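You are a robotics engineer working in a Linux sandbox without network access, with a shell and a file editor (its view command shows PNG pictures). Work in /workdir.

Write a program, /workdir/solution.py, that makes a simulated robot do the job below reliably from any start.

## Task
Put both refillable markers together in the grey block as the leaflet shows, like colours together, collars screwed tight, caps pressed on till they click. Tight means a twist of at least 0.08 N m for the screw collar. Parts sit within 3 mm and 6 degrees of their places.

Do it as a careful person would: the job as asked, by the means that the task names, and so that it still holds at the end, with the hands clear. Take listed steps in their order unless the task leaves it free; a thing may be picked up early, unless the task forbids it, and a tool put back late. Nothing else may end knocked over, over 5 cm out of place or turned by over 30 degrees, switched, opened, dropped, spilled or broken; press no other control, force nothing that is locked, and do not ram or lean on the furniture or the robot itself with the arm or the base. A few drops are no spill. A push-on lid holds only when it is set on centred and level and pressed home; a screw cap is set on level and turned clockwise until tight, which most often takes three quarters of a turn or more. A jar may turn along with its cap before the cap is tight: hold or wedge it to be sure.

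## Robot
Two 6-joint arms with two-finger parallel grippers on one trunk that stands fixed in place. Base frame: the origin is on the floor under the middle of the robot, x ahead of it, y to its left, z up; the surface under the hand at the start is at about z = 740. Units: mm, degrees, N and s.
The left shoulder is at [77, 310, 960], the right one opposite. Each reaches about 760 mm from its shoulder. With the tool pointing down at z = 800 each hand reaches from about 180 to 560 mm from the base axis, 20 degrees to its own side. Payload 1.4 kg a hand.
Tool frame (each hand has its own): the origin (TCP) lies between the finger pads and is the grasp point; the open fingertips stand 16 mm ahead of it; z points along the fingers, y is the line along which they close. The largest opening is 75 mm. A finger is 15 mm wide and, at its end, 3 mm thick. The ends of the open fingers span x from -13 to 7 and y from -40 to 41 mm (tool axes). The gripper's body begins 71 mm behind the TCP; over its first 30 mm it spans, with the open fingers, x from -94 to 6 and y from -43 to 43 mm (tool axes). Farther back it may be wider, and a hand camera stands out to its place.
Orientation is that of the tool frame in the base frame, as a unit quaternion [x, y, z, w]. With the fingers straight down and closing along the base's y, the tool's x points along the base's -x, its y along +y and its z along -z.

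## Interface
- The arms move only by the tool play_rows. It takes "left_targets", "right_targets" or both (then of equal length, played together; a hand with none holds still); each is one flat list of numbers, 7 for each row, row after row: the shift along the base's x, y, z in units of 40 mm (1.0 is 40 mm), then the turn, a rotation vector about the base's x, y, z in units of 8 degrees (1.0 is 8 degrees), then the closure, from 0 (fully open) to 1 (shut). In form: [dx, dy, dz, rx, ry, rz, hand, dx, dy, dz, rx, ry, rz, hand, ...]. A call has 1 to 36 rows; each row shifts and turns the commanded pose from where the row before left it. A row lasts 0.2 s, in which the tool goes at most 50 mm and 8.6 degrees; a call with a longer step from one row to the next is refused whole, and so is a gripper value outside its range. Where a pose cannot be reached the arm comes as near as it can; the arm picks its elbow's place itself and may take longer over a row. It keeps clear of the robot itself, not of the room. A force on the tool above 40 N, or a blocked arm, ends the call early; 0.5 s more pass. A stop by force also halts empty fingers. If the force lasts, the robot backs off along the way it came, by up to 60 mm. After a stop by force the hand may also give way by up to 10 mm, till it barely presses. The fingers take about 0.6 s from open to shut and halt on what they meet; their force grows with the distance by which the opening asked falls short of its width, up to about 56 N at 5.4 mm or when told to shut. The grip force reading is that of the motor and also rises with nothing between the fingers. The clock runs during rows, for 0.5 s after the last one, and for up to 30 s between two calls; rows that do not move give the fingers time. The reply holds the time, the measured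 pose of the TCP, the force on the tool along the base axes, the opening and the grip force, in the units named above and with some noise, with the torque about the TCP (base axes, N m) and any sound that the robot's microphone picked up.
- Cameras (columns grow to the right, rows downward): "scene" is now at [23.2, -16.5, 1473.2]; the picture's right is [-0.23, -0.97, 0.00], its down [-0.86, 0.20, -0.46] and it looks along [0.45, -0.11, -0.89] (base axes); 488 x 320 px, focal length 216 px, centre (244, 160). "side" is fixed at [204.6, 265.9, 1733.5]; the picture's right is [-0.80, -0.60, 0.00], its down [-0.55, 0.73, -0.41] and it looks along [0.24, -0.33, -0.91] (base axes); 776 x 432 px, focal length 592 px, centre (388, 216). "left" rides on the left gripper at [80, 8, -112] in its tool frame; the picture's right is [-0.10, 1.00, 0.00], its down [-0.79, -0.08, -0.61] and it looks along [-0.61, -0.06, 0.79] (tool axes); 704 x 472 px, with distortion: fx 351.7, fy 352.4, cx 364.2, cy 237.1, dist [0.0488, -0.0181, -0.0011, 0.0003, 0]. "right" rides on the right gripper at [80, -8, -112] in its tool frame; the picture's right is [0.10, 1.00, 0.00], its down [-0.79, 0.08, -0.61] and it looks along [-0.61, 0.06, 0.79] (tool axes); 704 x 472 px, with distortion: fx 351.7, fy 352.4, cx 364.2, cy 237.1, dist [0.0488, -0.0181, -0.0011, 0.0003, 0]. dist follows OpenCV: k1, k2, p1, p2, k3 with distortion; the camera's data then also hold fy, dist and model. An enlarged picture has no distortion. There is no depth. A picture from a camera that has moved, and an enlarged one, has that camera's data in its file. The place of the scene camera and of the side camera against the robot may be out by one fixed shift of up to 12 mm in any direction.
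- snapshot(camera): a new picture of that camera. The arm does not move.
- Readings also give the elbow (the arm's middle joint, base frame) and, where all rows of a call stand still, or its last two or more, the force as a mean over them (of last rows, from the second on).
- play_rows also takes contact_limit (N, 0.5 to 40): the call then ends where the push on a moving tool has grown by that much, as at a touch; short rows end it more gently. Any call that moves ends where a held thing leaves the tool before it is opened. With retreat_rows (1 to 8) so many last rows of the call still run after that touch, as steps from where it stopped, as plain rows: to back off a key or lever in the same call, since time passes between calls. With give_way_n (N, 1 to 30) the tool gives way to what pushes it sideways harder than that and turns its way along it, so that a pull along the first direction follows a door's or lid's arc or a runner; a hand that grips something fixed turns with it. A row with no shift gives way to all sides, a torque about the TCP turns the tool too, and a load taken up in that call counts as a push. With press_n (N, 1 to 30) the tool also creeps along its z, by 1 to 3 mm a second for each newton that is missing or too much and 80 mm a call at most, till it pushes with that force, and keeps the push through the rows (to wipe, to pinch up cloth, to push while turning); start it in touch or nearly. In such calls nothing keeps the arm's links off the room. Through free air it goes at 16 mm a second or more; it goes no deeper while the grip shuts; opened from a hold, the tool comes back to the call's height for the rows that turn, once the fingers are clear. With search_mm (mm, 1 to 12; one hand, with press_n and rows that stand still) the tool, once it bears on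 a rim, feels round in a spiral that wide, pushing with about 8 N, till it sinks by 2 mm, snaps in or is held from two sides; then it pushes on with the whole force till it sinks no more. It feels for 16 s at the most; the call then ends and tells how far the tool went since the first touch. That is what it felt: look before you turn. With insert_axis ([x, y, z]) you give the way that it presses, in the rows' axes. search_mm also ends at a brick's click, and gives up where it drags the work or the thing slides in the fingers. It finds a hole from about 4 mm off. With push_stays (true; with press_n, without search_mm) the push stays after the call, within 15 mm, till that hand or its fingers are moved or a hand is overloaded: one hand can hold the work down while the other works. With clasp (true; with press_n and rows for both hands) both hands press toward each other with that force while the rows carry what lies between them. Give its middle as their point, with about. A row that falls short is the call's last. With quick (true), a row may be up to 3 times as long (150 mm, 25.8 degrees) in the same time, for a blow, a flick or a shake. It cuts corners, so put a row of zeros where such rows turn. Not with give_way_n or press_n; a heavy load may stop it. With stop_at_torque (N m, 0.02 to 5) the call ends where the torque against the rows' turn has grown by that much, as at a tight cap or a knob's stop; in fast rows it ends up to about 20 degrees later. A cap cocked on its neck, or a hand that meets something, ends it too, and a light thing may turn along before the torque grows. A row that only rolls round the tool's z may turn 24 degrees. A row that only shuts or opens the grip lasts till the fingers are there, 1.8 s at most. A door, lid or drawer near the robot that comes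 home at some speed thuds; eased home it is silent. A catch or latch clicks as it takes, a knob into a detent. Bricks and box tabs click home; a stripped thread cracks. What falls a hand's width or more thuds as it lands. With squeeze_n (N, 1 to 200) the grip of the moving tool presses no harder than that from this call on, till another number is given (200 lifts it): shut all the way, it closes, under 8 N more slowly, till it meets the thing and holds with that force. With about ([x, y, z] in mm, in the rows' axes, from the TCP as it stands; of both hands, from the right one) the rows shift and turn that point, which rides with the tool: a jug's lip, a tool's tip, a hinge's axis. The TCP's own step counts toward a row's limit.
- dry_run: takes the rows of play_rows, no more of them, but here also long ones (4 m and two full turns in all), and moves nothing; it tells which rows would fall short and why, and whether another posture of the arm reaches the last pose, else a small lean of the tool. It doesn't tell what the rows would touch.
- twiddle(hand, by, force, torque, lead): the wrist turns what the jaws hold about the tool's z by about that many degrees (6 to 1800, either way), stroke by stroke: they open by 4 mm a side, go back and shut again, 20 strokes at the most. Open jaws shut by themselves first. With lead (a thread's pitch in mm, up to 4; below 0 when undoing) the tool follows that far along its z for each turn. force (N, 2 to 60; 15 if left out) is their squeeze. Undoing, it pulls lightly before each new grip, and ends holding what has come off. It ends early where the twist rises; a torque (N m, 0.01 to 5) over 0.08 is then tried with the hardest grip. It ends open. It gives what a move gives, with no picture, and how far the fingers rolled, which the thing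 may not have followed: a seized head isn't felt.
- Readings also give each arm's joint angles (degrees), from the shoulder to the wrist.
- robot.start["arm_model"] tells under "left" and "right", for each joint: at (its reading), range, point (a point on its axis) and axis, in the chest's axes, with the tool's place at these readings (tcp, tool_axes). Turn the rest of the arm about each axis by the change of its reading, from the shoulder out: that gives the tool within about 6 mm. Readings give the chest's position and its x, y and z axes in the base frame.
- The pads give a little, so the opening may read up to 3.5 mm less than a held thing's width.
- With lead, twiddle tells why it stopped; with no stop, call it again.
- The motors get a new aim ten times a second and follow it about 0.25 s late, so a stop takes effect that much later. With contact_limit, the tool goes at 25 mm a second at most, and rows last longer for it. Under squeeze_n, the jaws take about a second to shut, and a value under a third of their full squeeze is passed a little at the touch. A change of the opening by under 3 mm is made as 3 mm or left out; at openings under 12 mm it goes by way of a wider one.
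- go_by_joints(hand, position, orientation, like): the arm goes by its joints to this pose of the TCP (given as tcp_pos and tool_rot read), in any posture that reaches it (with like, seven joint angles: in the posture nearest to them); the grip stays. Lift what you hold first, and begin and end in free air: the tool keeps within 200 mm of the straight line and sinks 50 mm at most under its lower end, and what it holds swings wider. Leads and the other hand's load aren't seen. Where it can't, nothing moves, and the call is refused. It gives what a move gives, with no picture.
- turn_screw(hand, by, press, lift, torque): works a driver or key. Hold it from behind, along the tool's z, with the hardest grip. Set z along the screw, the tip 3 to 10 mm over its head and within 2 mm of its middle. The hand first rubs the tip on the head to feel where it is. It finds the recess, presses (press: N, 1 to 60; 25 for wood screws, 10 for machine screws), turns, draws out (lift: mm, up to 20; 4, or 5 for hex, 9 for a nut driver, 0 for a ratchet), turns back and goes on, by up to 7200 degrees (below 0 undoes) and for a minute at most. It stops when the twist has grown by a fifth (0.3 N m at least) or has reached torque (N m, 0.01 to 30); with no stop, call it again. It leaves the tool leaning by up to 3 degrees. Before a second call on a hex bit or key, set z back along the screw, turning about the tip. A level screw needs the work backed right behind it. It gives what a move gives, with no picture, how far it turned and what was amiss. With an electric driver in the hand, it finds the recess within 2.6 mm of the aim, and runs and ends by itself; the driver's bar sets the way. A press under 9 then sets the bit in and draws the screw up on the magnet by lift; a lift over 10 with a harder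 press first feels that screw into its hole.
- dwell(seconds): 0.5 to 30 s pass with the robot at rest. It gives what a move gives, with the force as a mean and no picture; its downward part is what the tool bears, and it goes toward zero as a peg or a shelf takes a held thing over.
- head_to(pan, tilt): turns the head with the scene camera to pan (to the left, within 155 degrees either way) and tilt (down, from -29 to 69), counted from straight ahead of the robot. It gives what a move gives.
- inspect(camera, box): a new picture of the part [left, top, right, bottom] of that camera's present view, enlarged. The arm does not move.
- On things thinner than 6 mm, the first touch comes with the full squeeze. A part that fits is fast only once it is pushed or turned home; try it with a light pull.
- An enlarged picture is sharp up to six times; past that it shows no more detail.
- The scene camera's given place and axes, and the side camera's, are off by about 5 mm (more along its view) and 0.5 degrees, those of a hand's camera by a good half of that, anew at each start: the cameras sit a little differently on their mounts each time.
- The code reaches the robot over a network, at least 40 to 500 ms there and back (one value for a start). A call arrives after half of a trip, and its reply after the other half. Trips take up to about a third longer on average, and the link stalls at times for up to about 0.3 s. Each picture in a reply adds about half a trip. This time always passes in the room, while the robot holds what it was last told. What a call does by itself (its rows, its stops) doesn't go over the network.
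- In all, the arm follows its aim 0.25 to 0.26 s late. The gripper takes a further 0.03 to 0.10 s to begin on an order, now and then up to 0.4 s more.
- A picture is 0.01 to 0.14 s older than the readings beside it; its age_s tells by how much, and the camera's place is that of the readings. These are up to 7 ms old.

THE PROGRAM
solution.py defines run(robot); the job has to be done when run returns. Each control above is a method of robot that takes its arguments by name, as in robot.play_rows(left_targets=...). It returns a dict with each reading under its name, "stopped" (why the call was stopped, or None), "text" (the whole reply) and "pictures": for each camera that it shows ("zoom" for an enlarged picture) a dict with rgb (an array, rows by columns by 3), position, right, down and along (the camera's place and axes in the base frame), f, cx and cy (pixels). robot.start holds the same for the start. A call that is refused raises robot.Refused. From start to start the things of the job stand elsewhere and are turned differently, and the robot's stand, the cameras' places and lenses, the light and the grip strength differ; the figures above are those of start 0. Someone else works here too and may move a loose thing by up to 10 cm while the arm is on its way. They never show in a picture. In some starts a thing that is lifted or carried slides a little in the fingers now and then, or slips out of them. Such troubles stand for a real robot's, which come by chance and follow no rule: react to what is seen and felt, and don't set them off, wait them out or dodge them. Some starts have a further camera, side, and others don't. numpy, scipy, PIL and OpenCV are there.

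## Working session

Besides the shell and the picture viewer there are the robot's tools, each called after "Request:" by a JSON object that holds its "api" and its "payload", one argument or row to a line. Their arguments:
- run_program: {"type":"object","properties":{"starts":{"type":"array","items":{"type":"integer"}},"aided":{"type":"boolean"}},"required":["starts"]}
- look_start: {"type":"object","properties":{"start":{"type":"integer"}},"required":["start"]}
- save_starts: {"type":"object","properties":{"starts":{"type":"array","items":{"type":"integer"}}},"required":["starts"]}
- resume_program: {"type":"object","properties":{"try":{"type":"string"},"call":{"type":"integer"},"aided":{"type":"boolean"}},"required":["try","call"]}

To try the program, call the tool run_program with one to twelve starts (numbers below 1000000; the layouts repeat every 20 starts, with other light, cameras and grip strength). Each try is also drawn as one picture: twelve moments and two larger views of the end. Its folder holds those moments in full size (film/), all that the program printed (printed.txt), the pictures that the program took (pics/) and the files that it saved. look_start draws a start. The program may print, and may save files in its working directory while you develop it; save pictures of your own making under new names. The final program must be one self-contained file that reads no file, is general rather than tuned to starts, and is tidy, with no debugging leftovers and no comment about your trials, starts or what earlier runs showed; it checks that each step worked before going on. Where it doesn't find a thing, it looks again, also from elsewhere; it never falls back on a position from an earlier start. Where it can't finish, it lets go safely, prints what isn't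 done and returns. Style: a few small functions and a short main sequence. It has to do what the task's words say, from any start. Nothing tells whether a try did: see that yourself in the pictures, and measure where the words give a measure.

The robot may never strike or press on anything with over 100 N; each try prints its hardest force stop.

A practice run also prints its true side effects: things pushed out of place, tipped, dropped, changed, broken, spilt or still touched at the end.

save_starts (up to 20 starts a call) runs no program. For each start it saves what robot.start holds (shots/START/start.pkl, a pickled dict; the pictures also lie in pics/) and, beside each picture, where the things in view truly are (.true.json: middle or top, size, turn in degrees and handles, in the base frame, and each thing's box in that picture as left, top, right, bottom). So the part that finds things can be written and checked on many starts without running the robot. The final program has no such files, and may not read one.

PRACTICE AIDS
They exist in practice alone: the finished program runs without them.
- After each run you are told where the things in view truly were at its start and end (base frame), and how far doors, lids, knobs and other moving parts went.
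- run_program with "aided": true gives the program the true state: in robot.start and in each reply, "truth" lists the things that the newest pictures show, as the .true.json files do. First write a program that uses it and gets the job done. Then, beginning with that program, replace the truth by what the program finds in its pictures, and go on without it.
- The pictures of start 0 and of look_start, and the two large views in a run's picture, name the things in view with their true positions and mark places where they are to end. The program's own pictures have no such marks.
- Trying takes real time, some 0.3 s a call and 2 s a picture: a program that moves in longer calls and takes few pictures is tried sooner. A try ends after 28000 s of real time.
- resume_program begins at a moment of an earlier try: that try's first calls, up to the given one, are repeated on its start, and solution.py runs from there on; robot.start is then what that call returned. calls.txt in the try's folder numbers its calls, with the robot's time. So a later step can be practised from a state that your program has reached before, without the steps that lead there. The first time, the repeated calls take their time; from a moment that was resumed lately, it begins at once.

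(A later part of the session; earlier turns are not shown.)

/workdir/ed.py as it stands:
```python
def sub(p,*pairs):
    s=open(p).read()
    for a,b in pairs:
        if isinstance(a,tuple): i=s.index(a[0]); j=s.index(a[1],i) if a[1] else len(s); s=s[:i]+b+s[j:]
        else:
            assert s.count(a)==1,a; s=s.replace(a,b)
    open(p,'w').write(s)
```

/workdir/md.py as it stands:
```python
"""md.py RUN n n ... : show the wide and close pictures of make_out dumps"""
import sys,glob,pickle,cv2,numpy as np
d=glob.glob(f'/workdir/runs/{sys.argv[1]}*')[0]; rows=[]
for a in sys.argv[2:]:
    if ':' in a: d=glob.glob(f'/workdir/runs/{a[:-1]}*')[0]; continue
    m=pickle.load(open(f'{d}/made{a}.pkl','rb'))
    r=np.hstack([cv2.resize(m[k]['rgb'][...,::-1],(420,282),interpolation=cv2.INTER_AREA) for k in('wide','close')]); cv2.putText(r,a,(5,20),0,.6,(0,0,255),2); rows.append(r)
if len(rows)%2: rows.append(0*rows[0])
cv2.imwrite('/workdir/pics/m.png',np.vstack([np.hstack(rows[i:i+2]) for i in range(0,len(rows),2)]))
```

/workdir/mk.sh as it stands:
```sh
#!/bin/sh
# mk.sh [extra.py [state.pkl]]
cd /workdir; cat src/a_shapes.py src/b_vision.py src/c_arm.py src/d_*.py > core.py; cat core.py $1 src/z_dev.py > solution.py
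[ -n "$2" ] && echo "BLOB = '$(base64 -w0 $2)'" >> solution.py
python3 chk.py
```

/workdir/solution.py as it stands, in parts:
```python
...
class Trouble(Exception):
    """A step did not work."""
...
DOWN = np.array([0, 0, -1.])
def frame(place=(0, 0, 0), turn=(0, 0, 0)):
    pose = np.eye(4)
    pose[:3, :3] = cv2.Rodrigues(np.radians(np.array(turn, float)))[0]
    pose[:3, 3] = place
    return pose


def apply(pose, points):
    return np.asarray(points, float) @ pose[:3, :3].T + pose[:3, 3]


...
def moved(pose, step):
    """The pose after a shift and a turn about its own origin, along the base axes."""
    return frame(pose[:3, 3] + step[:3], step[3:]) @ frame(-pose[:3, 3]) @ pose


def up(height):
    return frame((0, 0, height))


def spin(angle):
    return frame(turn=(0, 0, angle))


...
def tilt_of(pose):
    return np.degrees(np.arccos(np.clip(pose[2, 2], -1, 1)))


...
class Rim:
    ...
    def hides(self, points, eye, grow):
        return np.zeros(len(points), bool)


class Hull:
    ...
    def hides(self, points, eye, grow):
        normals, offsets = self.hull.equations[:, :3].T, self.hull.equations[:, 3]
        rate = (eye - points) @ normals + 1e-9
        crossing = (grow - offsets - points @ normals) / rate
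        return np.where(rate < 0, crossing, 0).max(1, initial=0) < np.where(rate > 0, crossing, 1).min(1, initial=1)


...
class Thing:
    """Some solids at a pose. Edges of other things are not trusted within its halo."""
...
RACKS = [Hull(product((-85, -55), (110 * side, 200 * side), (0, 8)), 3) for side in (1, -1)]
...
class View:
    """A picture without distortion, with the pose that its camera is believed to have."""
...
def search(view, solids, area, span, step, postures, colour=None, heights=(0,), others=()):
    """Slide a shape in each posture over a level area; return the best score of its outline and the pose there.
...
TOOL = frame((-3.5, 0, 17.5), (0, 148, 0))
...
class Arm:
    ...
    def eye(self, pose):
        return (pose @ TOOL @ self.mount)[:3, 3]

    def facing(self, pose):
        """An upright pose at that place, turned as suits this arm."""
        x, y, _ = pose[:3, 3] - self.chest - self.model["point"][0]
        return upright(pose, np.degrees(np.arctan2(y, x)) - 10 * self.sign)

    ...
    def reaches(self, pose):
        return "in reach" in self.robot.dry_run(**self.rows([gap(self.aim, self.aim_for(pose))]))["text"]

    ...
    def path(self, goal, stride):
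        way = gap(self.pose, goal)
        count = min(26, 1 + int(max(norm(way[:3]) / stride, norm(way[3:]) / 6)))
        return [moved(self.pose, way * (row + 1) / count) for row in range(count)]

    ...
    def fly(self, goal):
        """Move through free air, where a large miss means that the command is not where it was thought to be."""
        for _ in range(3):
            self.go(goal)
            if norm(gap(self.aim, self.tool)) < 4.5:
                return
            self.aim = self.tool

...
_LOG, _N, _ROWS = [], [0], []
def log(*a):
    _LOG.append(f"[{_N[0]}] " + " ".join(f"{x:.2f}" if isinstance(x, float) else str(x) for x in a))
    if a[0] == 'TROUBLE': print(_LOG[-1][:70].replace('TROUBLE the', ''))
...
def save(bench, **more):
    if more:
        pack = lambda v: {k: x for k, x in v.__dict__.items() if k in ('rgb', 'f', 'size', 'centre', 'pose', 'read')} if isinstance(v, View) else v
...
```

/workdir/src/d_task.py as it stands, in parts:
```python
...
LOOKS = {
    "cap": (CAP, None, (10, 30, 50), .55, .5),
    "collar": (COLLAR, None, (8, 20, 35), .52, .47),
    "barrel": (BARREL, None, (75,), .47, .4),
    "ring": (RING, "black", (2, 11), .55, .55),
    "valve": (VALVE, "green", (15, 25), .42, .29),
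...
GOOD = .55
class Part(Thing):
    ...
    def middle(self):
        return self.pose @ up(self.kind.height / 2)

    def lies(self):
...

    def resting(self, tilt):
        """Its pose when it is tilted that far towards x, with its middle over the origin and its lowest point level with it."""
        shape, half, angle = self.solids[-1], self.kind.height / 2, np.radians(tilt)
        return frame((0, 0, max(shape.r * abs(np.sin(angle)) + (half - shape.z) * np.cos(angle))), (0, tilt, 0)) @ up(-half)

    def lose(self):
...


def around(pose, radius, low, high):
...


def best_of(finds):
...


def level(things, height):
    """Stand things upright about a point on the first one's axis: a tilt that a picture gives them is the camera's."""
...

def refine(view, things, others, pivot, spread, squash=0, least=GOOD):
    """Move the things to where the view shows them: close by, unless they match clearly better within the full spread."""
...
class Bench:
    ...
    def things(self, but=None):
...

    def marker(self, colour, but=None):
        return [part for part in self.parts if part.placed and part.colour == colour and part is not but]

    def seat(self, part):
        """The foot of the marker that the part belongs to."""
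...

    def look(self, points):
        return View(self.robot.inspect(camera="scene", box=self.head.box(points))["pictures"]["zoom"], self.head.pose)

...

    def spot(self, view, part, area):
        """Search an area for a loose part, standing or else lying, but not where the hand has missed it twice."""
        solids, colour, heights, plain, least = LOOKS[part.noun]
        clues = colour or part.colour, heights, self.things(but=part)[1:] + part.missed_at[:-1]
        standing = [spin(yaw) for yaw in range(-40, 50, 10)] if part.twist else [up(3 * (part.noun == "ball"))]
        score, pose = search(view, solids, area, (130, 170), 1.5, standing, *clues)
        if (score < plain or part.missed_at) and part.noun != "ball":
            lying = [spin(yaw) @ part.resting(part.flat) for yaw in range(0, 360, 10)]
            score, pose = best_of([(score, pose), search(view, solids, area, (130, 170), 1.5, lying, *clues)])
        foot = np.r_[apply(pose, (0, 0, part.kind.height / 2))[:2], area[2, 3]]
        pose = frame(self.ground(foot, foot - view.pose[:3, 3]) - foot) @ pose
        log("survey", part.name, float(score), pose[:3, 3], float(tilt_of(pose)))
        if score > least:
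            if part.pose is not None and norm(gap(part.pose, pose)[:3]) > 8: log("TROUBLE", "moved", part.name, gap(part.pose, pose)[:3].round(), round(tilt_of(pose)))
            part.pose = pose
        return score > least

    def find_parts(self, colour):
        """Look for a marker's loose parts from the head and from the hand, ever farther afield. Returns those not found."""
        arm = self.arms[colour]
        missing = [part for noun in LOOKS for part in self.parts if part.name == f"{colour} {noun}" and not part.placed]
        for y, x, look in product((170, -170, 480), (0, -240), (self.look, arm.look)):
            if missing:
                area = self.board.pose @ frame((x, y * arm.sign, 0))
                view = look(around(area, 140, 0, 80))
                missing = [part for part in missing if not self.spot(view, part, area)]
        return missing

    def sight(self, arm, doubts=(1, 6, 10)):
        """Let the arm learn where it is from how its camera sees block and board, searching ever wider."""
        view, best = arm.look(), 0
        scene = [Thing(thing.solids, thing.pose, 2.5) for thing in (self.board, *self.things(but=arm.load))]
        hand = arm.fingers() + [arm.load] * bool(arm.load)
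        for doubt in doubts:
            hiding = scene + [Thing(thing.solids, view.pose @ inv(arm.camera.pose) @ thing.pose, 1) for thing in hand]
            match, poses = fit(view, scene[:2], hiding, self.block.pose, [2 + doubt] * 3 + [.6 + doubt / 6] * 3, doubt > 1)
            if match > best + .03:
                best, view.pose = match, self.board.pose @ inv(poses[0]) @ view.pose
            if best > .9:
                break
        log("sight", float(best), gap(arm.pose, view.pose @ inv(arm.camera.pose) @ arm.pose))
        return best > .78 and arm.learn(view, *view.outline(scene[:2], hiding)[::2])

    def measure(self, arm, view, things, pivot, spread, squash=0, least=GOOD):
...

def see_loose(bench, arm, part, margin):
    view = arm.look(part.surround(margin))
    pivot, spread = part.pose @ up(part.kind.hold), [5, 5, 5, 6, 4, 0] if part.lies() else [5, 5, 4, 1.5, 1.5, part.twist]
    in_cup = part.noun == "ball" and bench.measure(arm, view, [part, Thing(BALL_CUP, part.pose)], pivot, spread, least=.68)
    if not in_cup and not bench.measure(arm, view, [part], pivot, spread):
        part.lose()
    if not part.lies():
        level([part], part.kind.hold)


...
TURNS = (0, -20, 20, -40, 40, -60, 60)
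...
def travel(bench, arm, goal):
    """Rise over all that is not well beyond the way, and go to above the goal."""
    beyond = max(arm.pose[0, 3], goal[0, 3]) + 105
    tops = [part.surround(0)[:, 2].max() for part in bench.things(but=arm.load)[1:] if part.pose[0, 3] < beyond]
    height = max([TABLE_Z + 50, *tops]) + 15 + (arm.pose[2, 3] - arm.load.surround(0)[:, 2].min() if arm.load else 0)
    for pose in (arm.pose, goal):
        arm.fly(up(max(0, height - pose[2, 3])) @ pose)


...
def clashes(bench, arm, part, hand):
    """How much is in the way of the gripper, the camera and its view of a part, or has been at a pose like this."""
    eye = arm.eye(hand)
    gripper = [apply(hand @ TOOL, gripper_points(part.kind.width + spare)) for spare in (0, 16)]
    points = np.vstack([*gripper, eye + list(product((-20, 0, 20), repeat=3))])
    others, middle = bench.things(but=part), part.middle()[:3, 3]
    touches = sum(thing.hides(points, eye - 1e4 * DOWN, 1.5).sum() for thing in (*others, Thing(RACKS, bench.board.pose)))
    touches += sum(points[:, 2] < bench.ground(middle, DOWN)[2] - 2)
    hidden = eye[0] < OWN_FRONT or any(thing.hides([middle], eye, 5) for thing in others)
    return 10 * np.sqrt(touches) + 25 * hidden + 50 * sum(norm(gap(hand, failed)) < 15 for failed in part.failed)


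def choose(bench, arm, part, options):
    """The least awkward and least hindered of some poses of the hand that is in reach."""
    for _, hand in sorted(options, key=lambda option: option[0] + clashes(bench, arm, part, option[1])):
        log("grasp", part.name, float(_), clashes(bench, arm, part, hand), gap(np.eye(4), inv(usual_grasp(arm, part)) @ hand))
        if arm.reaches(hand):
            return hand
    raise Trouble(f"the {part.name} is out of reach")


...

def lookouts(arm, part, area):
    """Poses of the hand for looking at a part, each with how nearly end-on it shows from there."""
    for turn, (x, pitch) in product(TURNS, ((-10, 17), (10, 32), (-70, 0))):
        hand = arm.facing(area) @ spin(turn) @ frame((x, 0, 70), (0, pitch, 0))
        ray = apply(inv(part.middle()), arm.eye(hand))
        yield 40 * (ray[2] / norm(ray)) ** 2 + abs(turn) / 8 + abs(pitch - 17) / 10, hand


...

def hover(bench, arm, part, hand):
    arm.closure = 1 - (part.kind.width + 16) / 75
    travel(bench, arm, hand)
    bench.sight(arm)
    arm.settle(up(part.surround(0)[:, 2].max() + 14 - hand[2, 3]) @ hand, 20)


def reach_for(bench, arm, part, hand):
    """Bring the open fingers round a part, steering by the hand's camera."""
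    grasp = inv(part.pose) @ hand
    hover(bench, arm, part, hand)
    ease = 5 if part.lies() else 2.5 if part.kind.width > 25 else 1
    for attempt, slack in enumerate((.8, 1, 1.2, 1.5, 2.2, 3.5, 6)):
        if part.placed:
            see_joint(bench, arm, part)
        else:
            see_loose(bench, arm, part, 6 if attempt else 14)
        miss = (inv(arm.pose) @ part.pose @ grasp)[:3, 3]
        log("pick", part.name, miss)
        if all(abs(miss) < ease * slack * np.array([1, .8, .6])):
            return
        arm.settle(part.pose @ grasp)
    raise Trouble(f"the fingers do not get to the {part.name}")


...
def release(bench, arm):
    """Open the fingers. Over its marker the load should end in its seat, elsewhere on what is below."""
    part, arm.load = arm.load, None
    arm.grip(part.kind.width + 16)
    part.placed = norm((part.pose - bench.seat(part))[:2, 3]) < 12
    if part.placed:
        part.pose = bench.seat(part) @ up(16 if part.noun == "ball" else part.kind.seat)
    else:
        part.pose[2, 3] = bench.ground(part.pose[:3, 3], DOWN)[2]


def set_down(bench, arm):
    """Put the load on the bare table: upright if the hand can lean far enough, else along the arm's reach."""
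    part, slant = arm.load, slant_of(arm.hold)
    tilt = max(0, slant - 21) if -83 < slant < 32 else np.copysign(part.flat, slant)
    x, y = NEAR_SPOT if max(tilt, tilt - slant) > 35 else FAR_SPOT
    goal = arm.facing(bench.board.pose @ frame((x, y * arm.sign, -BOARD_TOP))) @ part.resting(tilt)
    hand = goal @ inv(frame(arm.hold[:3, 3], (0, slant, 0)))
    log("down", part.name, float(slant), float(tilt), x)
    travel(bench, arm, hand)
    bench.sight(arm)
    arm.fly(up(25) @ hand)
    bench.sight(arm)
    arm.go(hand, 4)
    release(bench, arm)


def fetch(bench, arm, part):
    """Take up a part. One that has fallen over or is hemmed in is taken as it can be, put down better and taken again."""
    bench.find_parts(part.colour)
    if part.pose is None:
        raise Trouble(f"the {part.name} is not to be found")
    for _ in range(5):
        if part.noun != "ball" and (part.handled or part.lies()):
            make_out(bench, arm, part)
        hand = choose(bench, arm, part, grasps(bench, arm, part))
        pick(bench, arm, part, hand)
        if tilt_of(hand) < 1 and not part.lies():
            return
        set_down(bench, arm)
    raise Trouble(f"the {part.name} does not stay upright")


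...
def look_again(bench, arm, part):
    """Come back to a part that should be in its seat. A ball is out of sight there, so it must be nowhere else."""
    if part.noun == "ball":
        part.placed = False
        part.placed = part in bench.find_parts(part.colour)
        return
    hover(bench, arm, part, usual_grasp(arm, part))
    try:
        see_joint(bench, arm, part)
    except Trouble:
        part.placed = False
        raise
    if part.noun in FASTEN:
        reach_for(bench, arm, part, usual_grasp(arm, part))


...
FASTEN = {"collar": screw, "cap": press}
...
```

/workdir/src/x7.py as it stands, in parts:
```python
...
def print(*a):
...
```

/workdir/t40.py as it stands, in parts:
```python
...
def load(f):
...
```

View /workdir/pics/m.png

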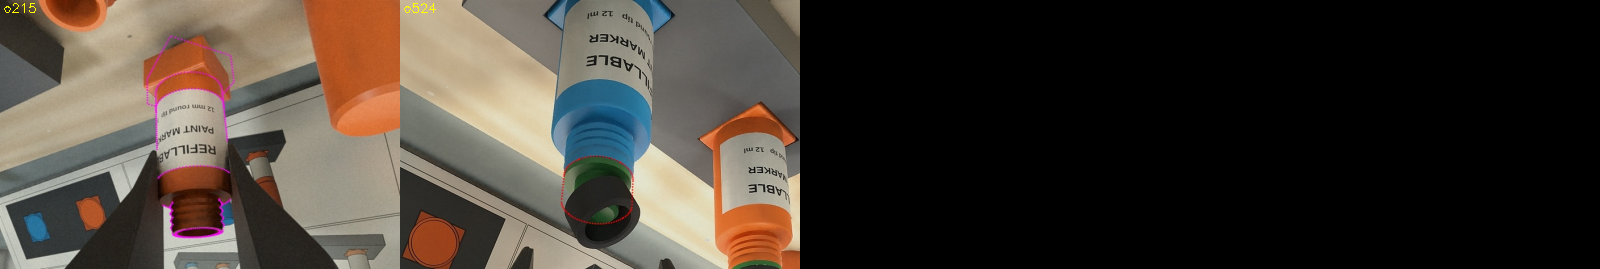

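```bash
cd /workdir && cp -r src bak/src_038 && python3 - <<'E'
from ed import sub
sub('src/d_task.py',
(('def lookouts','def hover'),'''def lookouts(arm, area, line):
    """Poses of the hand for looking at a place, each with how nearly it looks along this line."""
    for turn, (x, pitch) in product(TURNS, ((-10, 17), (10, 32), (-70, 0))):
        hand = arm.facing(area) @ spin(turn) @ frame((x, 0, 70), (0, pitch, 0))
        ray = arm.eye(hand) - area[:3, 3]
        yield 40 * (ray @ line / norm(ray) / norm(line)) ** 2 + abs(turn) / 8 + abs(pitch - 17) / 10, hand


def guesses(view, part, area, tilts):
    """The likeliest poses of a part near a place, at each of these tilts."""
    solids, colour, *_ = LOOKS[part.noun]
    for tilt in tilts:
        for yaws in np.arange(0, 360, 12).reshape(6 if tilt == part.flat or part.twist and not tilt else 1, -1):
            postures = [spin(yaw) @ part.resting(tilt) for yaw in yaws]
            score, pose = best_of(search(view, solids, area, (25, 25), 1, postures, colour or part.colour, [end * part.kind.height])
                                  for end in (.15, .9))
            if score:
                yield pose


def confirm(bench, part, pose, views, freedom):
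    """Fit a guess in the view that it came from and then in another. Returns how well it matches, and its pose."""
    guess, others, score = Thing(part.solids, pose), bench.obstacles(part), 0
    for view, weight in zip(views, (.65, .35)):
        spread = [5, 5, 5, 6 if 10 < tilt_of(pose) < 170 else freedom, freedom, part.twist]
        match = refine(view, [guess], others, guess.pose @ up(part.kind.height / 2), spread)
        score += weight * match
        if match < GOOD:
            break
    log("   guess", float(score), float(match), guess.pose[:3, 3], guess.pose[:3, 2])
    return score - freedom / 40, guess.pose


def make_out(bench, arm, part):
    """See from two sides how a part stands or lies. Only a poor match suggests that it leans on something."""
    area = bench.seat(part) @ up(part.kind.mouth - 8) if bench.over_seat(part) else frame(bench.ground(part.middle(), DOWN))
    line, stands, wide, close, finds = part.pose[:3, 2], [], [], [], []
    for _ in range(2):
        stands.append(choose(bench, arm, part, lookouts(arm, area, line)))
        travel(bench, arm, stands[-1])
        bench.sight(arm)
        wide.append(arm.look())
        close.append(arm.look(around(area, part.kind.height / 2 + 22, 0, part.kind.height + 10)))
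        line = arm.eye(arm.pose) - area[:3, 3]
    for tilts, freedom in (((0, part.flat, 180), 1.5), (range(15, 180, 15), 6)):
        if best_of(finds)[0] < .75:
            finds += [confirm(bench, part, pose, close[::order], freedom) for view, order in zip(wide, (1, -1))
                      for pose in guesses(view, part, area, [tilt for tilt in tilts if tilt <= 90 or part.noun != "ring"])]
    score, pose = best_of(finds)
    log("made", part.name, float(score), pose[:3, 3], pose[:3, 2]); save(bench, wide=wide[0], close=close[0], wide2=wide[1], close2=close[1], part=part.name, area=area, others=bench.things(but=part), board=bench.board.pose)
    if score < .5:
        part.failed += stands
        part.lose()
    part.pose = pose
    if not part.lies():
        level([part], part.kind.hold)


'''),
('        return self.pose @ up(self.kind.height / 2)\n','        return apply(self.pose, (0, 0, self.kind.height / 2))\n'),
(('    others, middle = bench.things','    hidden = eye'),'''    others, middle = bench.obstacles(part), part.middle()
    touches = sum(thing.hides(points, eye - 1e4 * DOWN, 1.5).sum() for thing in others)
    touches += sum(points[:, 2] < bench.ground(middle, DOWN)[2] - 2)
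'''),
('any(thing.hides([middle], eye, 5) for thing in others)','any(thing.hides([middle], eye, 5) for thing in bench.things(but=part))'),
('    def marker(self, colour','''    def obstacles(self, part):
        return [Thing(RACKS, self.board.pose, .5), *self.things(but=part)]

    def marker(self, colour'''),
('    def look(self, points):','''    def over_seat(self, part):
        return norm((part.pose - self.seat(part))[:2, 3]) < 12

    def look(self, points):'''),
('part.placed = norm((part.pose - bench.seat(part))[:2, 3]) < 12','part.placed = bench.over_seat(part)'),
('        if arm.reaches(hand):','        if arm.reaches(hand) and arm.reaches(up(30) @ hand):'),
(('    def spot(self','    def sight(self'),'''    def spot(self, view, part, area):
        """Search an area for a loose part, standing or else lying. Returns by how much the best find passes, and its pose."""
        solids, colour, heights, plain, least = LOOKS[part.noun]
        clues = colour or part.colour, heights, self.things(but=part)[1:] + part.missed_at
        standing = [spin(yaw) for yaw in range(-40, 50, 10)] if part.twist else [up(3 * (part.noun == "ball"))]
        score, pose = search(view, solids, area, (130, 170), 1.5, standing, *clues)
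        if (score < plain or part.handled) and part.noun != "ball":
            lying = [spin(yaw) @ part.resting(part.flat) for yaw in range(0, 360, 10)]
            score, pose = best_of([(score, pose), search(view, solids, area, (130, 170), 1.5, lying, *clues)])
        foot = np.r_[apply(pose, (0, 0, part.kind.height / 2))[:2], area[2, 3]]
        log("survey", part.name, float(score), pose[:3, 3], float(tilt_of(pose)))
        return score - least, frame(self.ground(foot, foot - view.pose[:3, 3]) - foot) @ pose

    def find_parts(self, colour):
        """Look for a marker's loose parts from the head and from the hand, ever farther afield. Returns those not found."""
        arm = self.arms[colour]
        clarity = {part: 0 for noun in LOOKS for part in self.parts if part.name == f"{colour} {noun}" and not part.placed}
        for y, x, look in product((170, -170, 480), (0, -240), (self.look, arm.look)):
            sought = [part for part in clarity if not clarity[part] or clarity[part] < .1 and (part.handled or part.lies())]
            if sought:
                area = self.board.pose @ frame((x, y * arm.sign, 0))
                view = look(around(area, 140, 0, 80))
                for part in sought:
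                    clarity[part], part.pose = best_of([(clarity[part], part.pose), self.spot(view, part, area)])
        return [part for part in clarity if not clarity[part]]

'''),
('[5, 5, 5, 6, 4, 0] if part.lies()','[4, 5, 5, 6, 1.5, 0] if part.lies()'),
('''    if not in_cup and not bench.measure(arm, view, [part], pivot, spread):
        part.lose()
    if not part.lies():
        level([part], part.kind.hold)''','''    seen = in_cup or bench.measure(arm, view, [part], pivot, spread)
    if not part.lies():
        if not seen:
            part.lose()
        level([part], part.kind.hold)'''),
('''def see_loose(bench, arm, part, margin):
''','''def see_loose(bench, arm, part, margin):
    """Measure a loose part. One that lies has just been made out, and may show too little from here."""
'''),
('''    """Rise over all that is not well beyond the way, and go to above the goal."""''','''    """Rise over all that is not well beyond the way, and go to above the goal. Up there the fingers cannot lean back as far."""'''),
('''        arm.fly(up(max(0, height - pose[2, 3])) @ pose)''','''        rise, leans_back = max(0, height - pose[2, 3]), (pose @ TOOL)[0, 2] < -.3
        arm.fly(moved(pose, rise * np.array([0, 0, 1, 0, -.2 * leans_back, 0])))'''),
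('ease = 5 if part.lies() else 2.5 if part.kind.width > 25 else 1','ease = (2.5 if part.kind.width > 25 else 1) + 1.5 * part.lies()'),
('''    tilt = max(0, slant - 21) if -83 < slant < 32 else np.copysign(part.flat, slant)''','''    tilt = slant - np.clip(slant, -72, 21) if -81 < slant < 31 else np.copysign(part.flat, slant)'''),
(('def fetch','    for _ in range(5)'),'''def locate(bench, part):
    """Look for a part: first where the hand has not missed it, then everywhere."""
    if part in bench.find_parts(part.colour) and part.missed_at:
        part.missed_at = []
        bench.find_parts(part.colour)
    if part.pose is None:
        raise Trouble(f"the {part.name} is not to be found")


def fetch(bench, arm, part):
    """Take up a part. One that has fallen over or is hemmed in is taken as it can be, put down better and taken again."""
'''),
('''        part.placed = False
        raise
    if part.noun in FASTEN:''','''        part.placed = False
        fetch(bench, arm, part)
    if part.placed and part.noun in FASTEN:'''),
('''            fetch(bench, arm, part)
        insert''','''            locate(bench, part)
            fetch(bench, arm, part)
        insert'''),
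)
sub('md.py',("for k in('wide','close')","for k in('close','close2')"))
E
./mk.sh src/x7.py
cat > t45.py <<'E'
"""offline make_out on dumps, against the truth: t45.py RUNGLOB [n ...]"""
import sys,glob,pickle,numpy as np,time,os,functools
import solution as S
S.DRAW=False
from multiprocessing import Pool
def view(d):
    v=S.View.__new__(S.View); v.__dict__.update(d); v.light=S.cv2.GaussianBlur(np.float32(255*(v.rgb/255)**1.5),(0,0),1.); return v
@functools.cache
def rows(d): return [(n,r) for n,h,k,r in pickle.load(open(d+'/rows.pkl','rb')) if h=='truth']
def one(f):
    m=pickle.load(open(f,'rb')); part=S.Part(*m['part'].split()); part.pose=m['area'].copy(); n=int(f.split('made')[1][:-4])
    others=[]
    for i,(nm,p) in enumerate(m['others']):
        if nm or i==0: o=S.Part(*nm.split()) if nm else S.Thing(S.BLOCK); o.pose=p; others.append(o)
    board=m.get('board',others[0].pose)
    pics=[view(m.get(k,m[k.strip('2')])) for k in('wide','close','wide2','close2')]
    class A:
        look=lambda s,p=0:pics.pop(0); eye=lambda s,p:np.zeros(3); pose=0
    class B:
        ground=lambda s,*a:m['area'][:3,3]; sight=lambda s,a:0; things=lambda s,but:others; over_seat=lambda s,p:False
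        obstacles=lambda s,p:[S.Thing(S.RACKS,board,.5),*others]
    B.board=S.Thing([],board)
    S.choose=lambda *a:np.eye(4); S.travel=lambda *a:0; S.save=lambda *a,**k:0; S._LOG.clear(); t=time.time()
    try: S.make_out(B(),A(),part); ok=True
    except S.Trouble: ok=False
    off=board[:3,3]-(540,0,750)
    T=[x for k,r in rows(os.path.dirname(f)) if n-8<=k<=n for x in r if part.noun in x['name']]
    tr=min(T,key=lambda x:np.linalg.norm((x['centre']+off-m['area'][:3,3])[:2]),default=None)
    there=tr and abs((tr['centre']+off-m['area'][:3,3])[:2]).max()<27
    good=(ok and np.linalg.norm(part.middle()-off-tr['centre'])<6 and min(abs(S.tilt_of(part.pose)-x) for x in [tr.get('tilt',0)]+[180-tr.get('tilt',0)]*(part.noun=='ring'))<8) if there else not ok
    return good,time.time()-t,f[-20:-4]+' '+[l for l in S._LOG if 'made' in l][-1][9:].split('[')[0]+(f" err {(part.middle()-off-tr['centre']).round()} tilt {S.tilt_of(part.pose):.0f}/{tr.get('tilt',0)}" if there else ' not there'),[l for l in S._LOG if 'guess' in l]
fs=[f for f in sorted(glob.glob(f'/workdir/runs/{sys.argv[1]}*/made*.pkl')) if len(sys.argv)<3 or f.split('made')[1][:-4] in sys.argv[2:]]
with Pool(os.cpu_count()) as p: R=p.map(one,fs,1)
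for g,t,r,gs in R:
    if not g or len(sys.argv)>2: print(g,r)
    if len(sys.argv)>2: print('\n'.join(sorted(gs,reverse=True)[:3]))
print(sum(bool(r[0]) for r in R),'/',len(R),'mean s',np.mean([r[1] for r in R]).round())
E
nproc; ls runs/038*/made*.pkl | wc -l; OMP_NUM_THREADS=1 timeout 570 python3 t45.py 038_start1[01][27]
```

```text
unused restore
2
96
False start107/made121 orange barrel 0.55  err [-1.  1.  4.] tilt 179/0
False start107/made168 orange barrel 0.54  err [-1.  1.  4.] tilt 179/0
False start107/made196 orange barrel 0.58  err [1. 1. 1.] tilt 180/0
False start107/made224 orange barrel 0.56  err [  3. -10. -11.] tilt 118/0
False start107/made252 orange barrel 0.57  err [2. 1. 0.] tilt 180/0
False start107/made438 blue valve 0.89  err [ -3.  31. -94.] tilt 80/77
False start107/made462 blue valve 0.88  err [ -5.   1. -24.] tilt 80/82
False _start107/made92 orange barrel 0.83  err [  4.  -0. -23.] tilt 90/86
False tart112/made1037 blue collar 0.93  err [-5. -4. -2.] tilt 0/9
False start112/made109 orange barrel 0.55  err [ 0. -0.  2.] tilt 180/0
False tart112/made1359 orange nib 0.51  not there
False tart112/made1441 blue nib 0.79  err [ 10.  15. -37.] tilt 91/20
False start112/made149 orange barrel 0.56  err [1. 0. 2.] tilt 180/0
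False tart112/made1560 blue nib 0.92  err [ -2.   3. -26.] tilt 90/88
False tart112/made1585 blue nib 0.60  err [ 4. -8. -7.] tilt 90/91
False tart112/made1604 blue nib 0.67  err [ 3.  1. -7.] tilt 90/91
False tart112/made1648 blue nib 0.79  err [  6. -13.  -0.] tilt 90/92
False tart112/made1677 blue nib 0.67  err [ -2. -12.  -0.] tilt 90/92
False start112/made168 orange barrel 0.46  err [2. 1. 0.] tilt 0/0
False tart112/made1705 blue nib 0.70  err [ -4. -12.  -0.] tilt 90/90
False start112/made356 orange barrel 0.58  err [1. 1. 1.] tilt 180/0
False start112/made385 orange barrel 0.94  err [ -1.   4. -16.] tilt 90/92
False _start112/made65 orange barrel 0.55  err [0. 0. 2.] tilt 180/0
False start112/made831 orange collar 0.90  err [  0.  -3. -27.] tilt 0/0
30 / 54 mean s 14.0
```

```bash
cd /workdir && sed -i "s/if n-8<=k<=n for x/if n-2<=k<=n for x/" t45.py && OMP_NUM_THREADS=1 python3 t45.py 038_start112 65 356 1648 1585; python3 md.py 2>/dev/null; sed -i "s/for k in('close','close2')/for k in('close','close2' if 'close2' in m else 'wide')/" md.py; python3 md.py 038_start112 65 356 1648 1585
```

```text
False tart112/made1585 blue nib 0.60  err [  5. -11.  -7.] tilt 90/92
[0]    guess 0.70 0.69 [ 323.92 -283.73  747.64] [0.49 0.1  0.86]
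[0]    guess 0.70 0.69 [ 323.92 -283.73  747.64] [0.49 0.1  0.86]
[0]    guess 0.69 0.71 [ 319.43 -285.66  766.3 ] [ 0.89  0.25 -0.38]
False tart112/made1648 blue nib 0.79  err [  6. -13.  -0.] tilt 90/92
[0]    guess 0.83 0.89 [ 319.93 -285.17  749.97] [0.96 0.27 0.  ]
[0]    guess 0.83 0.89 [ 319.93 -285.17  749.97] [0.96 0.27 0.  ]
[0]    guess 0.36 0.55 [ 325.36 -283.05  745.03] [0. 0. 1.]
False start112/made356 orange barrel 0.58  err [1. 1. 1.] tilt 180/0
[0]    guess 0.62 0.63 [374.59  51.29 830.1 ] [-0.    0.01 -1.  ]
[0]    guess 0.62 0.63 [374.59  51.29 830.1 ] [-0.    0.01 -1.  ]
[0]    guess 0.34 0.52 [343.43  98.27 795.91] [ 0.58 -0.64 -0.5 ]
False _start112/made65 orange barrel 0.55  err [0. 0. 2.] tilt 180/0
[0]    guess 0.58 0.59 [620.22 135.74 840.99] [-0.01  0.   -1.  ]
[0]    guess 0.58 0.59 [620.22 135.74 840.99] [-0.01  0.   -1.  ]
[0]    guess 0.57 0.58 [594.9  146.97 821.75] [ 0.62 -0.27 -0.74]
0 / 4 mean s 20.0
```

View /workdir/pics/m.png

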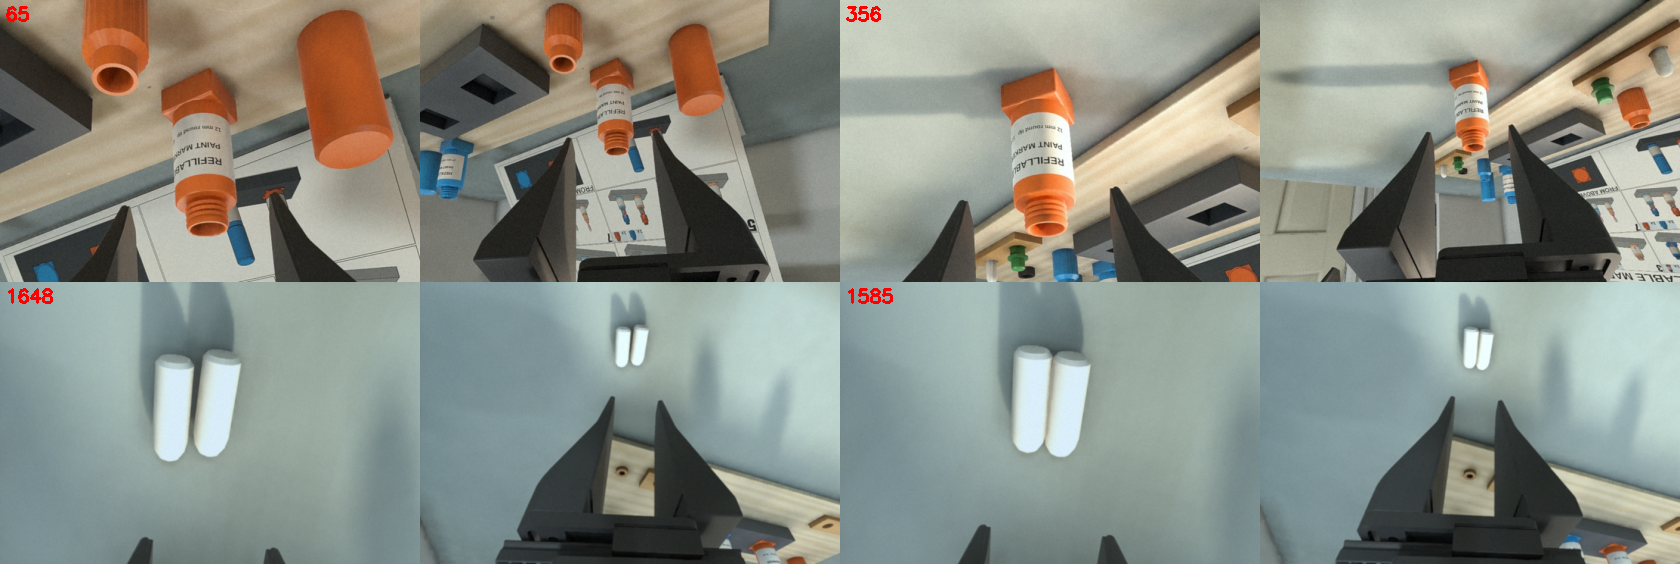

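```bash
cd /workdir && python3 - <<'E'
from ed import sub
sub('src/d_task.py',
('''        return frame((0, 0, max(shape.r * abs(np.sin(angle)) + (half - shape.z) * np.cos(angle))), (0, tilt, 0)) @ up(-half)''',
'''        depths = shape.r * abs(np.sin(angle)) + (half - np.r_[0, 0, shape.z[2:]]) * np.cos(angle)
        return frame((0, 0, max(depths)), (0, tilt, 0)) @ up(-half)'''))
E
./mk.sh src/x7.py; OMP_NUM_THREADS=1 timeout 570 python3 t45.py 038_start1[01][27]
```

```text
unused restore
False start107/made438 blue valve 0.89  not there
False tart112/made1359 orange nib 0.51  not there
False tart112/made1585 blue nib 0.60  err [  5. -11.  -7.] tilt 90/92
False tart112/made1604 blue nib 0.67  err [ 3.  1. -7.] tilt 90/91
False tart112/made1648 blue nib 0.79  err [  6. -13.  -0.] tilt 90/92
False tart112/made1677 blue nib 0.67  err [ -2. -12.  -0.] tilt 90/92
False tart112/made1705 blue nib 0.70  err [ -4. -12.  -0.] tilt 90/90
47 / 54 mean s 11.0
```

```bash
cd /workdir && OMP_NUM_THREADS=1 timeout 570 python3 t45.py 038_start10[14]
```

```text
False tart104/made1087 orange nib 0.91  not there
41 / 42 mean s 9.0
```

Request:
{"api": "run_program", "payload": {
  "starts": [101,104,107,112,118,136],
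  "aided": true
}}

```text
start 101: the program ran to its end; ended at 2012 s after 1278 calls; force stops 1, the hardest at 44 N; side effects: none; picture: runs/039_start101/film.png
truly, at the start (base frame, mm): marker barrel middle [610.0, 135.0, 792.0], turned -90.0 degrees; mixing ball middle [470.0, 230.0, 760.0], turned -90.0 degrees; paint valve middle [470.0, 130.0, 765.0], turned -90.0 degrees; foam ring middle [535.0, 205.0, 755.0], turned -90.0 degrees; felt nib middle [470.0, 180.0, 767.0], turned -90.0 degrees; marker barrel middle [610.0, -135.0, 792.0], turned -90.0 degrees; mixing ball middle [470.0, -230.0, 760.0], turned -90.0 degrees; paint valve middle [470.0, -130.0, 765.0], turned -90.0 degrees; foam ring middle [535.0, -205.0, 755.0], turned -90.0 degrees; felt nib middle [470.0, -180.0, 767.0], turned -90.0 degrees; screw collar middle [537.0, 135.0, 771.0], turned -90.0 degrees; marker cap middle [610.0, 210.0, 782.0], turned -90.0 degrees; screw collar middle [537.0, -135.0, 771.0], turned -90.0 degrees; marker cap middle [610.0, -210.0, 782.0], turned -90.0 degrees; filling block middle [540.0, 0.0, 762.0], turned -90.0 degrees; marker ware board middle [540.0, 0.0, 749.0], turned -90.0 degrees
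truly, at the end (base frame, mm): marker barrel middle [541.0, 45.0, 801.0], turned -90.0 degrees; mixing ball middle [540.0, 45.0, 781.0], turned -84.0 degrees; paint valve middle [541.0, 45.0, 840.0], turned -95.0 degrees; foam ring middle [540.0, 45.0, 850.0], turned -110.0 degrees; felt nib middle [470.0, 180.0, 767.0], turned -91.0 degrees; marker barrel middle [393.0, -17.0, 758.0], turned -19.0 degrees; mixing ball middle [350.0, -60.0, 746.0], turned -57.0 degrees; paint valve middle [331.0, -84.0, 750.0], turned -46.0 degrees; foam ring middle [350.0, -60.0, 745.0], turned -27.0 degrees; felt nib middle [470.0, -180.0, 767.0], turned -90.0 degrees; screw collar middle [541.0, 45.0, 850.0], turned -61.0 degrees; marker cap middle [610.0, 210.0, 782.0], turned -90.0 degrees; screw collar middle [537.0, -135.0, 771.0], turned -90.0 degrees; marker cap middle [610.0, -210.0, 782.0], turned -90.0 degrees; filling block middle [540.0, 0.0, 762.0], turned -90.0 degrees; marker ware board middle [540.0, 0.0, 749.0], turned -90.0 degrees
FAILED blue ring True 547 849
FAILED orange nib True 1011 1278
Not done: blue ring, blue collar, orange nib, blue nib, orange cap, blue cap

start 104: the program ran to its end; ended at 2408 s after 1522 calls; force stops 0; side effects: none; picture: runs/039_start104/film.png
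truly, at the start (base frame, mm): marker barrel middle [610.0, 135.0, 792.0], turned -90.0 degrees; mixing ball middle [470.0, 230.0, 760.0], turned -90.0 degrees; paint valve middle [470.0, 130.0, 765.0], turned -90.0 degrees; foam ring middle [535.0, 205.0, 755.0], turned -90.0 degrees; felt nib middle [470.0, 180.0, 767.0], turned -90.0 degrees; marker barrel middle [610.0, -135.0, 792.0], turned -90.0 degrees; mixing ball middle [470.0, -230.0, 760.0], turned -90.0 degrees; paint valve middle [470.0, -130.0, 765.0], turned -90.0 degrees; foam ring middle [535.0, -205.0, 755.0], turned -90.0 degrees; felt nib middle [470.0, -180.0, 767.0], turned -90.0 degrees; screw collar middle [537.0, 135.0, 771.0], turned -90.0 degrees; marker cap middle [610.0, 210.0, 782.0], turned -90.0 degrees; screw collar middle [537.0, -135.0, 771.0], turned -90.0 degrees; marker cap middle [610.0, -210.0, 782.0], turned -90.0 degrees
truly, at the end (base frame, mm): marker barrel middle [541.0, 44.0, 801.0], turned -90.0 degrees; mixing ball middle [541.0, 44.0, 781.0], turned -94.0 degrees; paint valve middle [541.0, 44.0, 840.0], turned -91.0 degrees; foam ring middle [541.0, 44.0, 850.0], turned -109.0 degrees; felt nib middle [541.0, 45.0, 873.0], turned 129.0 degrees; marker barrel middle [540.0, -45.0, 801.0], turned -90.0 degrees; paint valve middle [540.0, -45.0, 840.0], turned 148.0 degrees; foam ring middle [540.0, -45.0, 850.0], turned -73.0 degrees; felt nib middle [540.0, -45.0, 873.0], turned -96.0 degrees; screw collar middle [541.0, 44.0, 850.0], turned -83.0 degrees; marker cap middle [541.0, 44.0, 862.0], turned -109.0 degrees; screw collar middle [540.0, -45.0, 850.0], turned -119.0 degrees; marker cap middle [540.0, -45.0, 862.0], turned -68.0 degrees; filling block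 middle [541.0, 0.0, 762.0], turned -90.0 degrees; marker ware board middle [540.0, 0.0, 749.0], turned -90.0 degrees
Both markers are put together.

start 107: the program ran to its end; ended at 2142 s after 1552 calls; force stops 1, the hardest at 40 N; side effects: none; picture: runs/039_start107/film.png
truly, at the start (base frame, mm): marker barrel middle [610.0, 135.0, 792.0], turned -90.0 degrees; mixing ball middle [470.0, 230.0, 760.0], turned -90.0 degrees; paint valve middle [470.0, 130.0, 765.0], turned -90.0 degrees; foam ring middle [535.0, 205.0, 755.0], turned -90.0 degrees; felt nib middle [470.0, 180.0, 767.0], turned -90.0 degrees; marker barrel middle [610.0, -135.0, 792.0], turned -90.0 degrees; mixing ball middle [470.0, -230.0, 760.0], turned -90.0 degrees; paint valve middle [470.0, -130.0, 765.0], turned -90.0 degrees; foam ring middle [535.0, -205.0, 755.0], turned -90.0 degrees; felt nib middle [470.0, -180.0, 767.0], turned -90.0 degrees; screw collar middle [537.0, 135.0, 771.0], turned -90.0 degrees; marker cap middle [610.0, 210.0, 782.0], turned -90.0 degrees; screw collar middle [537.0, -135.0, 771.0], turned -90.0 degrees; marker cap middle [610.0, -210.0, 782.0], turned -90.0 degrees; filling block middle [540.0, 0.0, 762.0], turned -90.0 degrees; marker ware board middle [540.0, 0.0, 749.0], turned -90.0 degrees
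truly, at the end (base frame, mm): marker barrel middle [540.0, 45.0, 801.0], turned -90.0 degrees; mixing ball middle [542.0, 44.0, 781.0], turned -96.0 degrees; paint valve middle [540.0, 44.0, 840.0], turned -104.0 degrees; foam ring middle [540.0, 44.0, 850.0], turned -117.0 degrees; felt nib middle [540.0, 45.0, 873.0], turned -95.0 degrees; marker barrel middle [541.0, -45.0, 801.0], turned -90.0 degrees; paint valve middle [541.0, -45.0, 840.0], turned -89.0 degrees; foam ring middle [542.0, -45.0, 850.0], turned 111.0 degrees; felt nib middle [541.0, -44.0, 873.0], turned -26.0 degrees; screw collar middle [540.0, 45.0, 850.0], turned -39.0 degrees; marker cap middle [540.0, 45.0, 862.0], turned -112.0 degrees; screw collar middle [541.0, -45.0, 850.0], turned -89.0 degrees; marker cap middle [541.0, -45.0, 862.0], turned -74.0 degrees; filling block middle [540.0, 0.0, 762.0], turned -90.0 degrees; marker ware board middle [541.0, 0.0, 749.0], turned -90.0 degrees
Both markers are put together.

start 112: the program ran to its end; ended at 1174 s after 864 calls; force stops 0; side effects: none; picture: runs/039_start112/film.png
truly, at the start (base frame, mm): marker barrel middle [610.0, 135.0, 792.0], turned -90.0 degrees; mixing ball middle [470.0, 230.0, 760.0], turned -90.0 degrees; paint valve middle [470.0, 130.0, 765.0], turned -90.0 degrees; foam ring middle [535.0, 205.0, 755.0], turned -90.0 degrees; felt nib middle [470.0, 180.0, 767.0], turned -90.0 degrees; marker barrel middle [610.0, -135.0, 792.0], turned -90.0 degrees; mixing ball middle [470.0, -230.0, 760.0], turned -90.0 degrees; paint valve middle [470.0, -130.0, 765.0], turned -90.0 degrees; foam ring middle [535.0, -205.0, 755.0], turned -90.0 degrees; felt nib middle [470.0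, -180.0, 767.0], turned -90.0 degrees; screw collar middle [537.0, 135.0, 771.0], turned -90.0 degrees; marker cap middle [610.0, 210.0, 782.0], turned -90.0 degrees; screw collar middle [537.0, -135.0, 771.0], turned -90.0 degrees; marker cap middle [610.0, -210.0, 782.0], turned -90.0 degrees; filling block middle [540.0, 0.0, 762.0], turned -90.0 degrees; marker ware board middle [540.0, 0.0, 749.0], turned -90.0 degrees
truly, at the end (base frame, mm): marker barrel middle [540.0, 45.0, 801.0], turned -90.0 degrees; mixing ball middle [541.0, 44.0, 781.0], turned -108.0 degrees; paint valve middle [540.0, 46.0, 840.0], turned -101.0 degrees; foam ring middle [539.0, 105.0, 755.0], turned -100.0 degrees; felt nib middle [470.0, 180.0, 767.0], turned -90.0 degrees; marker barrel middle [540.0, -45.0, 801.0], turned -89.0 degrees; mixing ball middle [541.0, -45.0, 781.0], turned -74.0 degrees; paint valve middle [540.0, -44.0, 840.0], turned -87.0 degrees; foam ring middle [539.0, -44.0, 850.0], turned -37.0 degrees; felt nib middle [540.0, -45.0, 873.0], turned -82.0 degrees; screw collar middle [537.0, 135.0, 771.0], turned -90.0 degrees; marker cap middle [610.0, 210.0, 782.0], turned -90.0 degrees; screw collar middle [540.0, -45.0, 850.0], turned -76.0 degrees; marker cap middle [540.0, -45.0, 862.0], turned -80.0 degrees; filling block middle [540.0, 0.0, 762.0], turned -90.0 degrees; marker ware board middle [540.0, 0.0, 749.0], turned -90.0 degrees
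FAILED orange ring True 295 534
Not done: orange ring, orange collar, orange nib, orange cap

start 118: the program ran to its end; ended at 923 s after 820 calls; force stops 0; side effects: none; picture: runs/039_start118/film.png
truly, at the start (base frame, mm): marker barrel middle [610.0, 135.0, 792.0], turned -90.0 degrees; mixing ball middle [470.0, 230.0, 760.0], turned -90.0 degrees; paint valve middle [470.0, 130.0, 765.0], turned -90.0 degrees; foam ring middle [535.0, 205.0, 755.0], turned -90.0 degrees; felt nib middle [470.0, 180.0, 767.0], turned -90.0 degrees; marker barrel middle [610.0, -135.0, 792.0], turned -90.0 degrees; mixing ball middle [470.0, -230.0, 760.0], turned -90.0 degrees; paint valve middle [470.0, -130.0, 765.0], turned -90.0 degrees; foam ring middle [535.0, -205.0, 755.0], turned -90.0 degrees; felt nib middle [470.0, -180.0, 767.0], turned -90.0 degrees; screw collar middle [537.0, 135.0, 771.0], turned -90.0 degrees; marker cap middle [610.0, 210.0, 782.0], turned -90.0 degrees; screw collar middle [537.0, -135.0, 771.0], turned -90.0 degrees; marker cap middle [610.0, -210.0, 782.0], turned -90.0 degrees
truly, at the end (base frame, mm): marker barrel middle [541.0, 45.0, 801.0], turned -89.0 degrees; mixing ball middle [541.0, 45.0, 781.0], turned -100.0 degrees; paint valve middle [541.0, 44.0, 840.0], turned -99.0 degrees; foam ring middle [541.0, 44.0, 850.0], turned -100.0 degrees; felt nib middle [541.0, 45.0, 873.0], turned -104.0 degrees; marker barrel middle [540.0, -45.0, 801.0], turned -90.0 degrees; mixing ball middle [541.0, -45.0, 781.0], turned -72.0 degrees; paint valve middle [470.0, -130.0, 765.0], turned -90.0 degrees; foam ring middle [535.0, -205.0, 755.0], turned -90.0 degrees; felt nib middle [470.0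, -180.0, 767.0], turned -90.0 degrees; screw collar middle [541.0, 45.0, 850.0], turned -98.0 degrees; marker cap middle [541.0, 45.0, 862.0], turned -97.0 degrees; screw collar middle [537.0, -135.0, 771.0], turned -90.0 degrees; marker cap middle [610.0, -210.0, 782.0], turned -90.0 degrees; filling block middle [540.0, 0.0, 762.0], turned -90.0 degrees; marker ware board middle [540.0, 0.0, 749.0], turned -90.0 degrees
FAILED blue ball True 161 419
Not done: blue ball, blue valve, blue ring, blue collar, blue nib, blue cap

start 136: the program ran to its end; ended at 1402 s after 1045 calls; force stops 1, the hardest at 50 N; side effects: none; picture: runs/039_start136/film.png
truly, at the start (base frame, mm): marker barrel middle [610.0, 135.0, 792.0], turned -90.0 degrees; paint valve middle [470.0, 130.0, 765.0], turned -90.0 degrees; foam ring middle [535.0, 205.0, 755.0], turned -90.0 degrees; felt nib middle [470.0, 180.0, 767.0], turned -90.0 degrees; marker barrel middle [610.0, -135.0, 792.0], turned -90.0 degrees; paint valve middle [470.0, -130.0, 765.0], turned -90.0 degrees; foam ring middle [535.0, -205.0, 755.0], turned -90.0 degrees; felt nib middle [470.0, -180.0, 767.0], turned -90.0 degrees; screw collar middle [537.0, 135.0, 771.0], turned -90.0 degrees; marker cap middle [610.0, 210.0, 782.0], turned -90.0 degrees; screw collar middle [537.0, -135.0, 771.0], turned -90.0 degrees; marker cap middle [610.0, -210.0, 782.0], turned -90.0 degrees
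truly, at the end (base frame, mm): marker barrel middle [541.0, 44.0, 801.0], turned -90.0 degrees; paint valve middle [541.0, 44.0, 840.0], turned -93.0 degrees; foam ring middle [549.0, -20.0, 780.0], turned -124.0 degrees; felt nib middle [541.0, 44.0, 873.0], turned -44.0 degrees; marker barrel middle [541.0, -45.0, 801.0], turned -90.0 degrees; paint valve middle [470.0, -130.0, 765.0], turned -90.0 degrees; foam ring middle [535.0, -205.0, 755.0], turned -90.0 degrees; felt nib middle [470.0, -180.0, 767.0], turned -90.0 degrees; screw collar middle [541.0, 44.0, 850.0], turned -98.0 degrees; marker cap middle [541.0, 44.0, 862.0], turned -113.0 degrees; screw collar middle [537.0, -135.0, 771.0], turned -90.0 degrees; marker cap middle [610.0, -210.0, 782.0], turned -90.0 degrees; filling block middle [540.0, 0.0, 762.0], turned -90.0 degrees; marker ware board middle [540.0, 0.0, 749.0], turned -90.0 degrees
FAILED blue ball True 345 613
Not done: blue ball, blue valve, blue ring, blue collar, blue nib, blue cap
```

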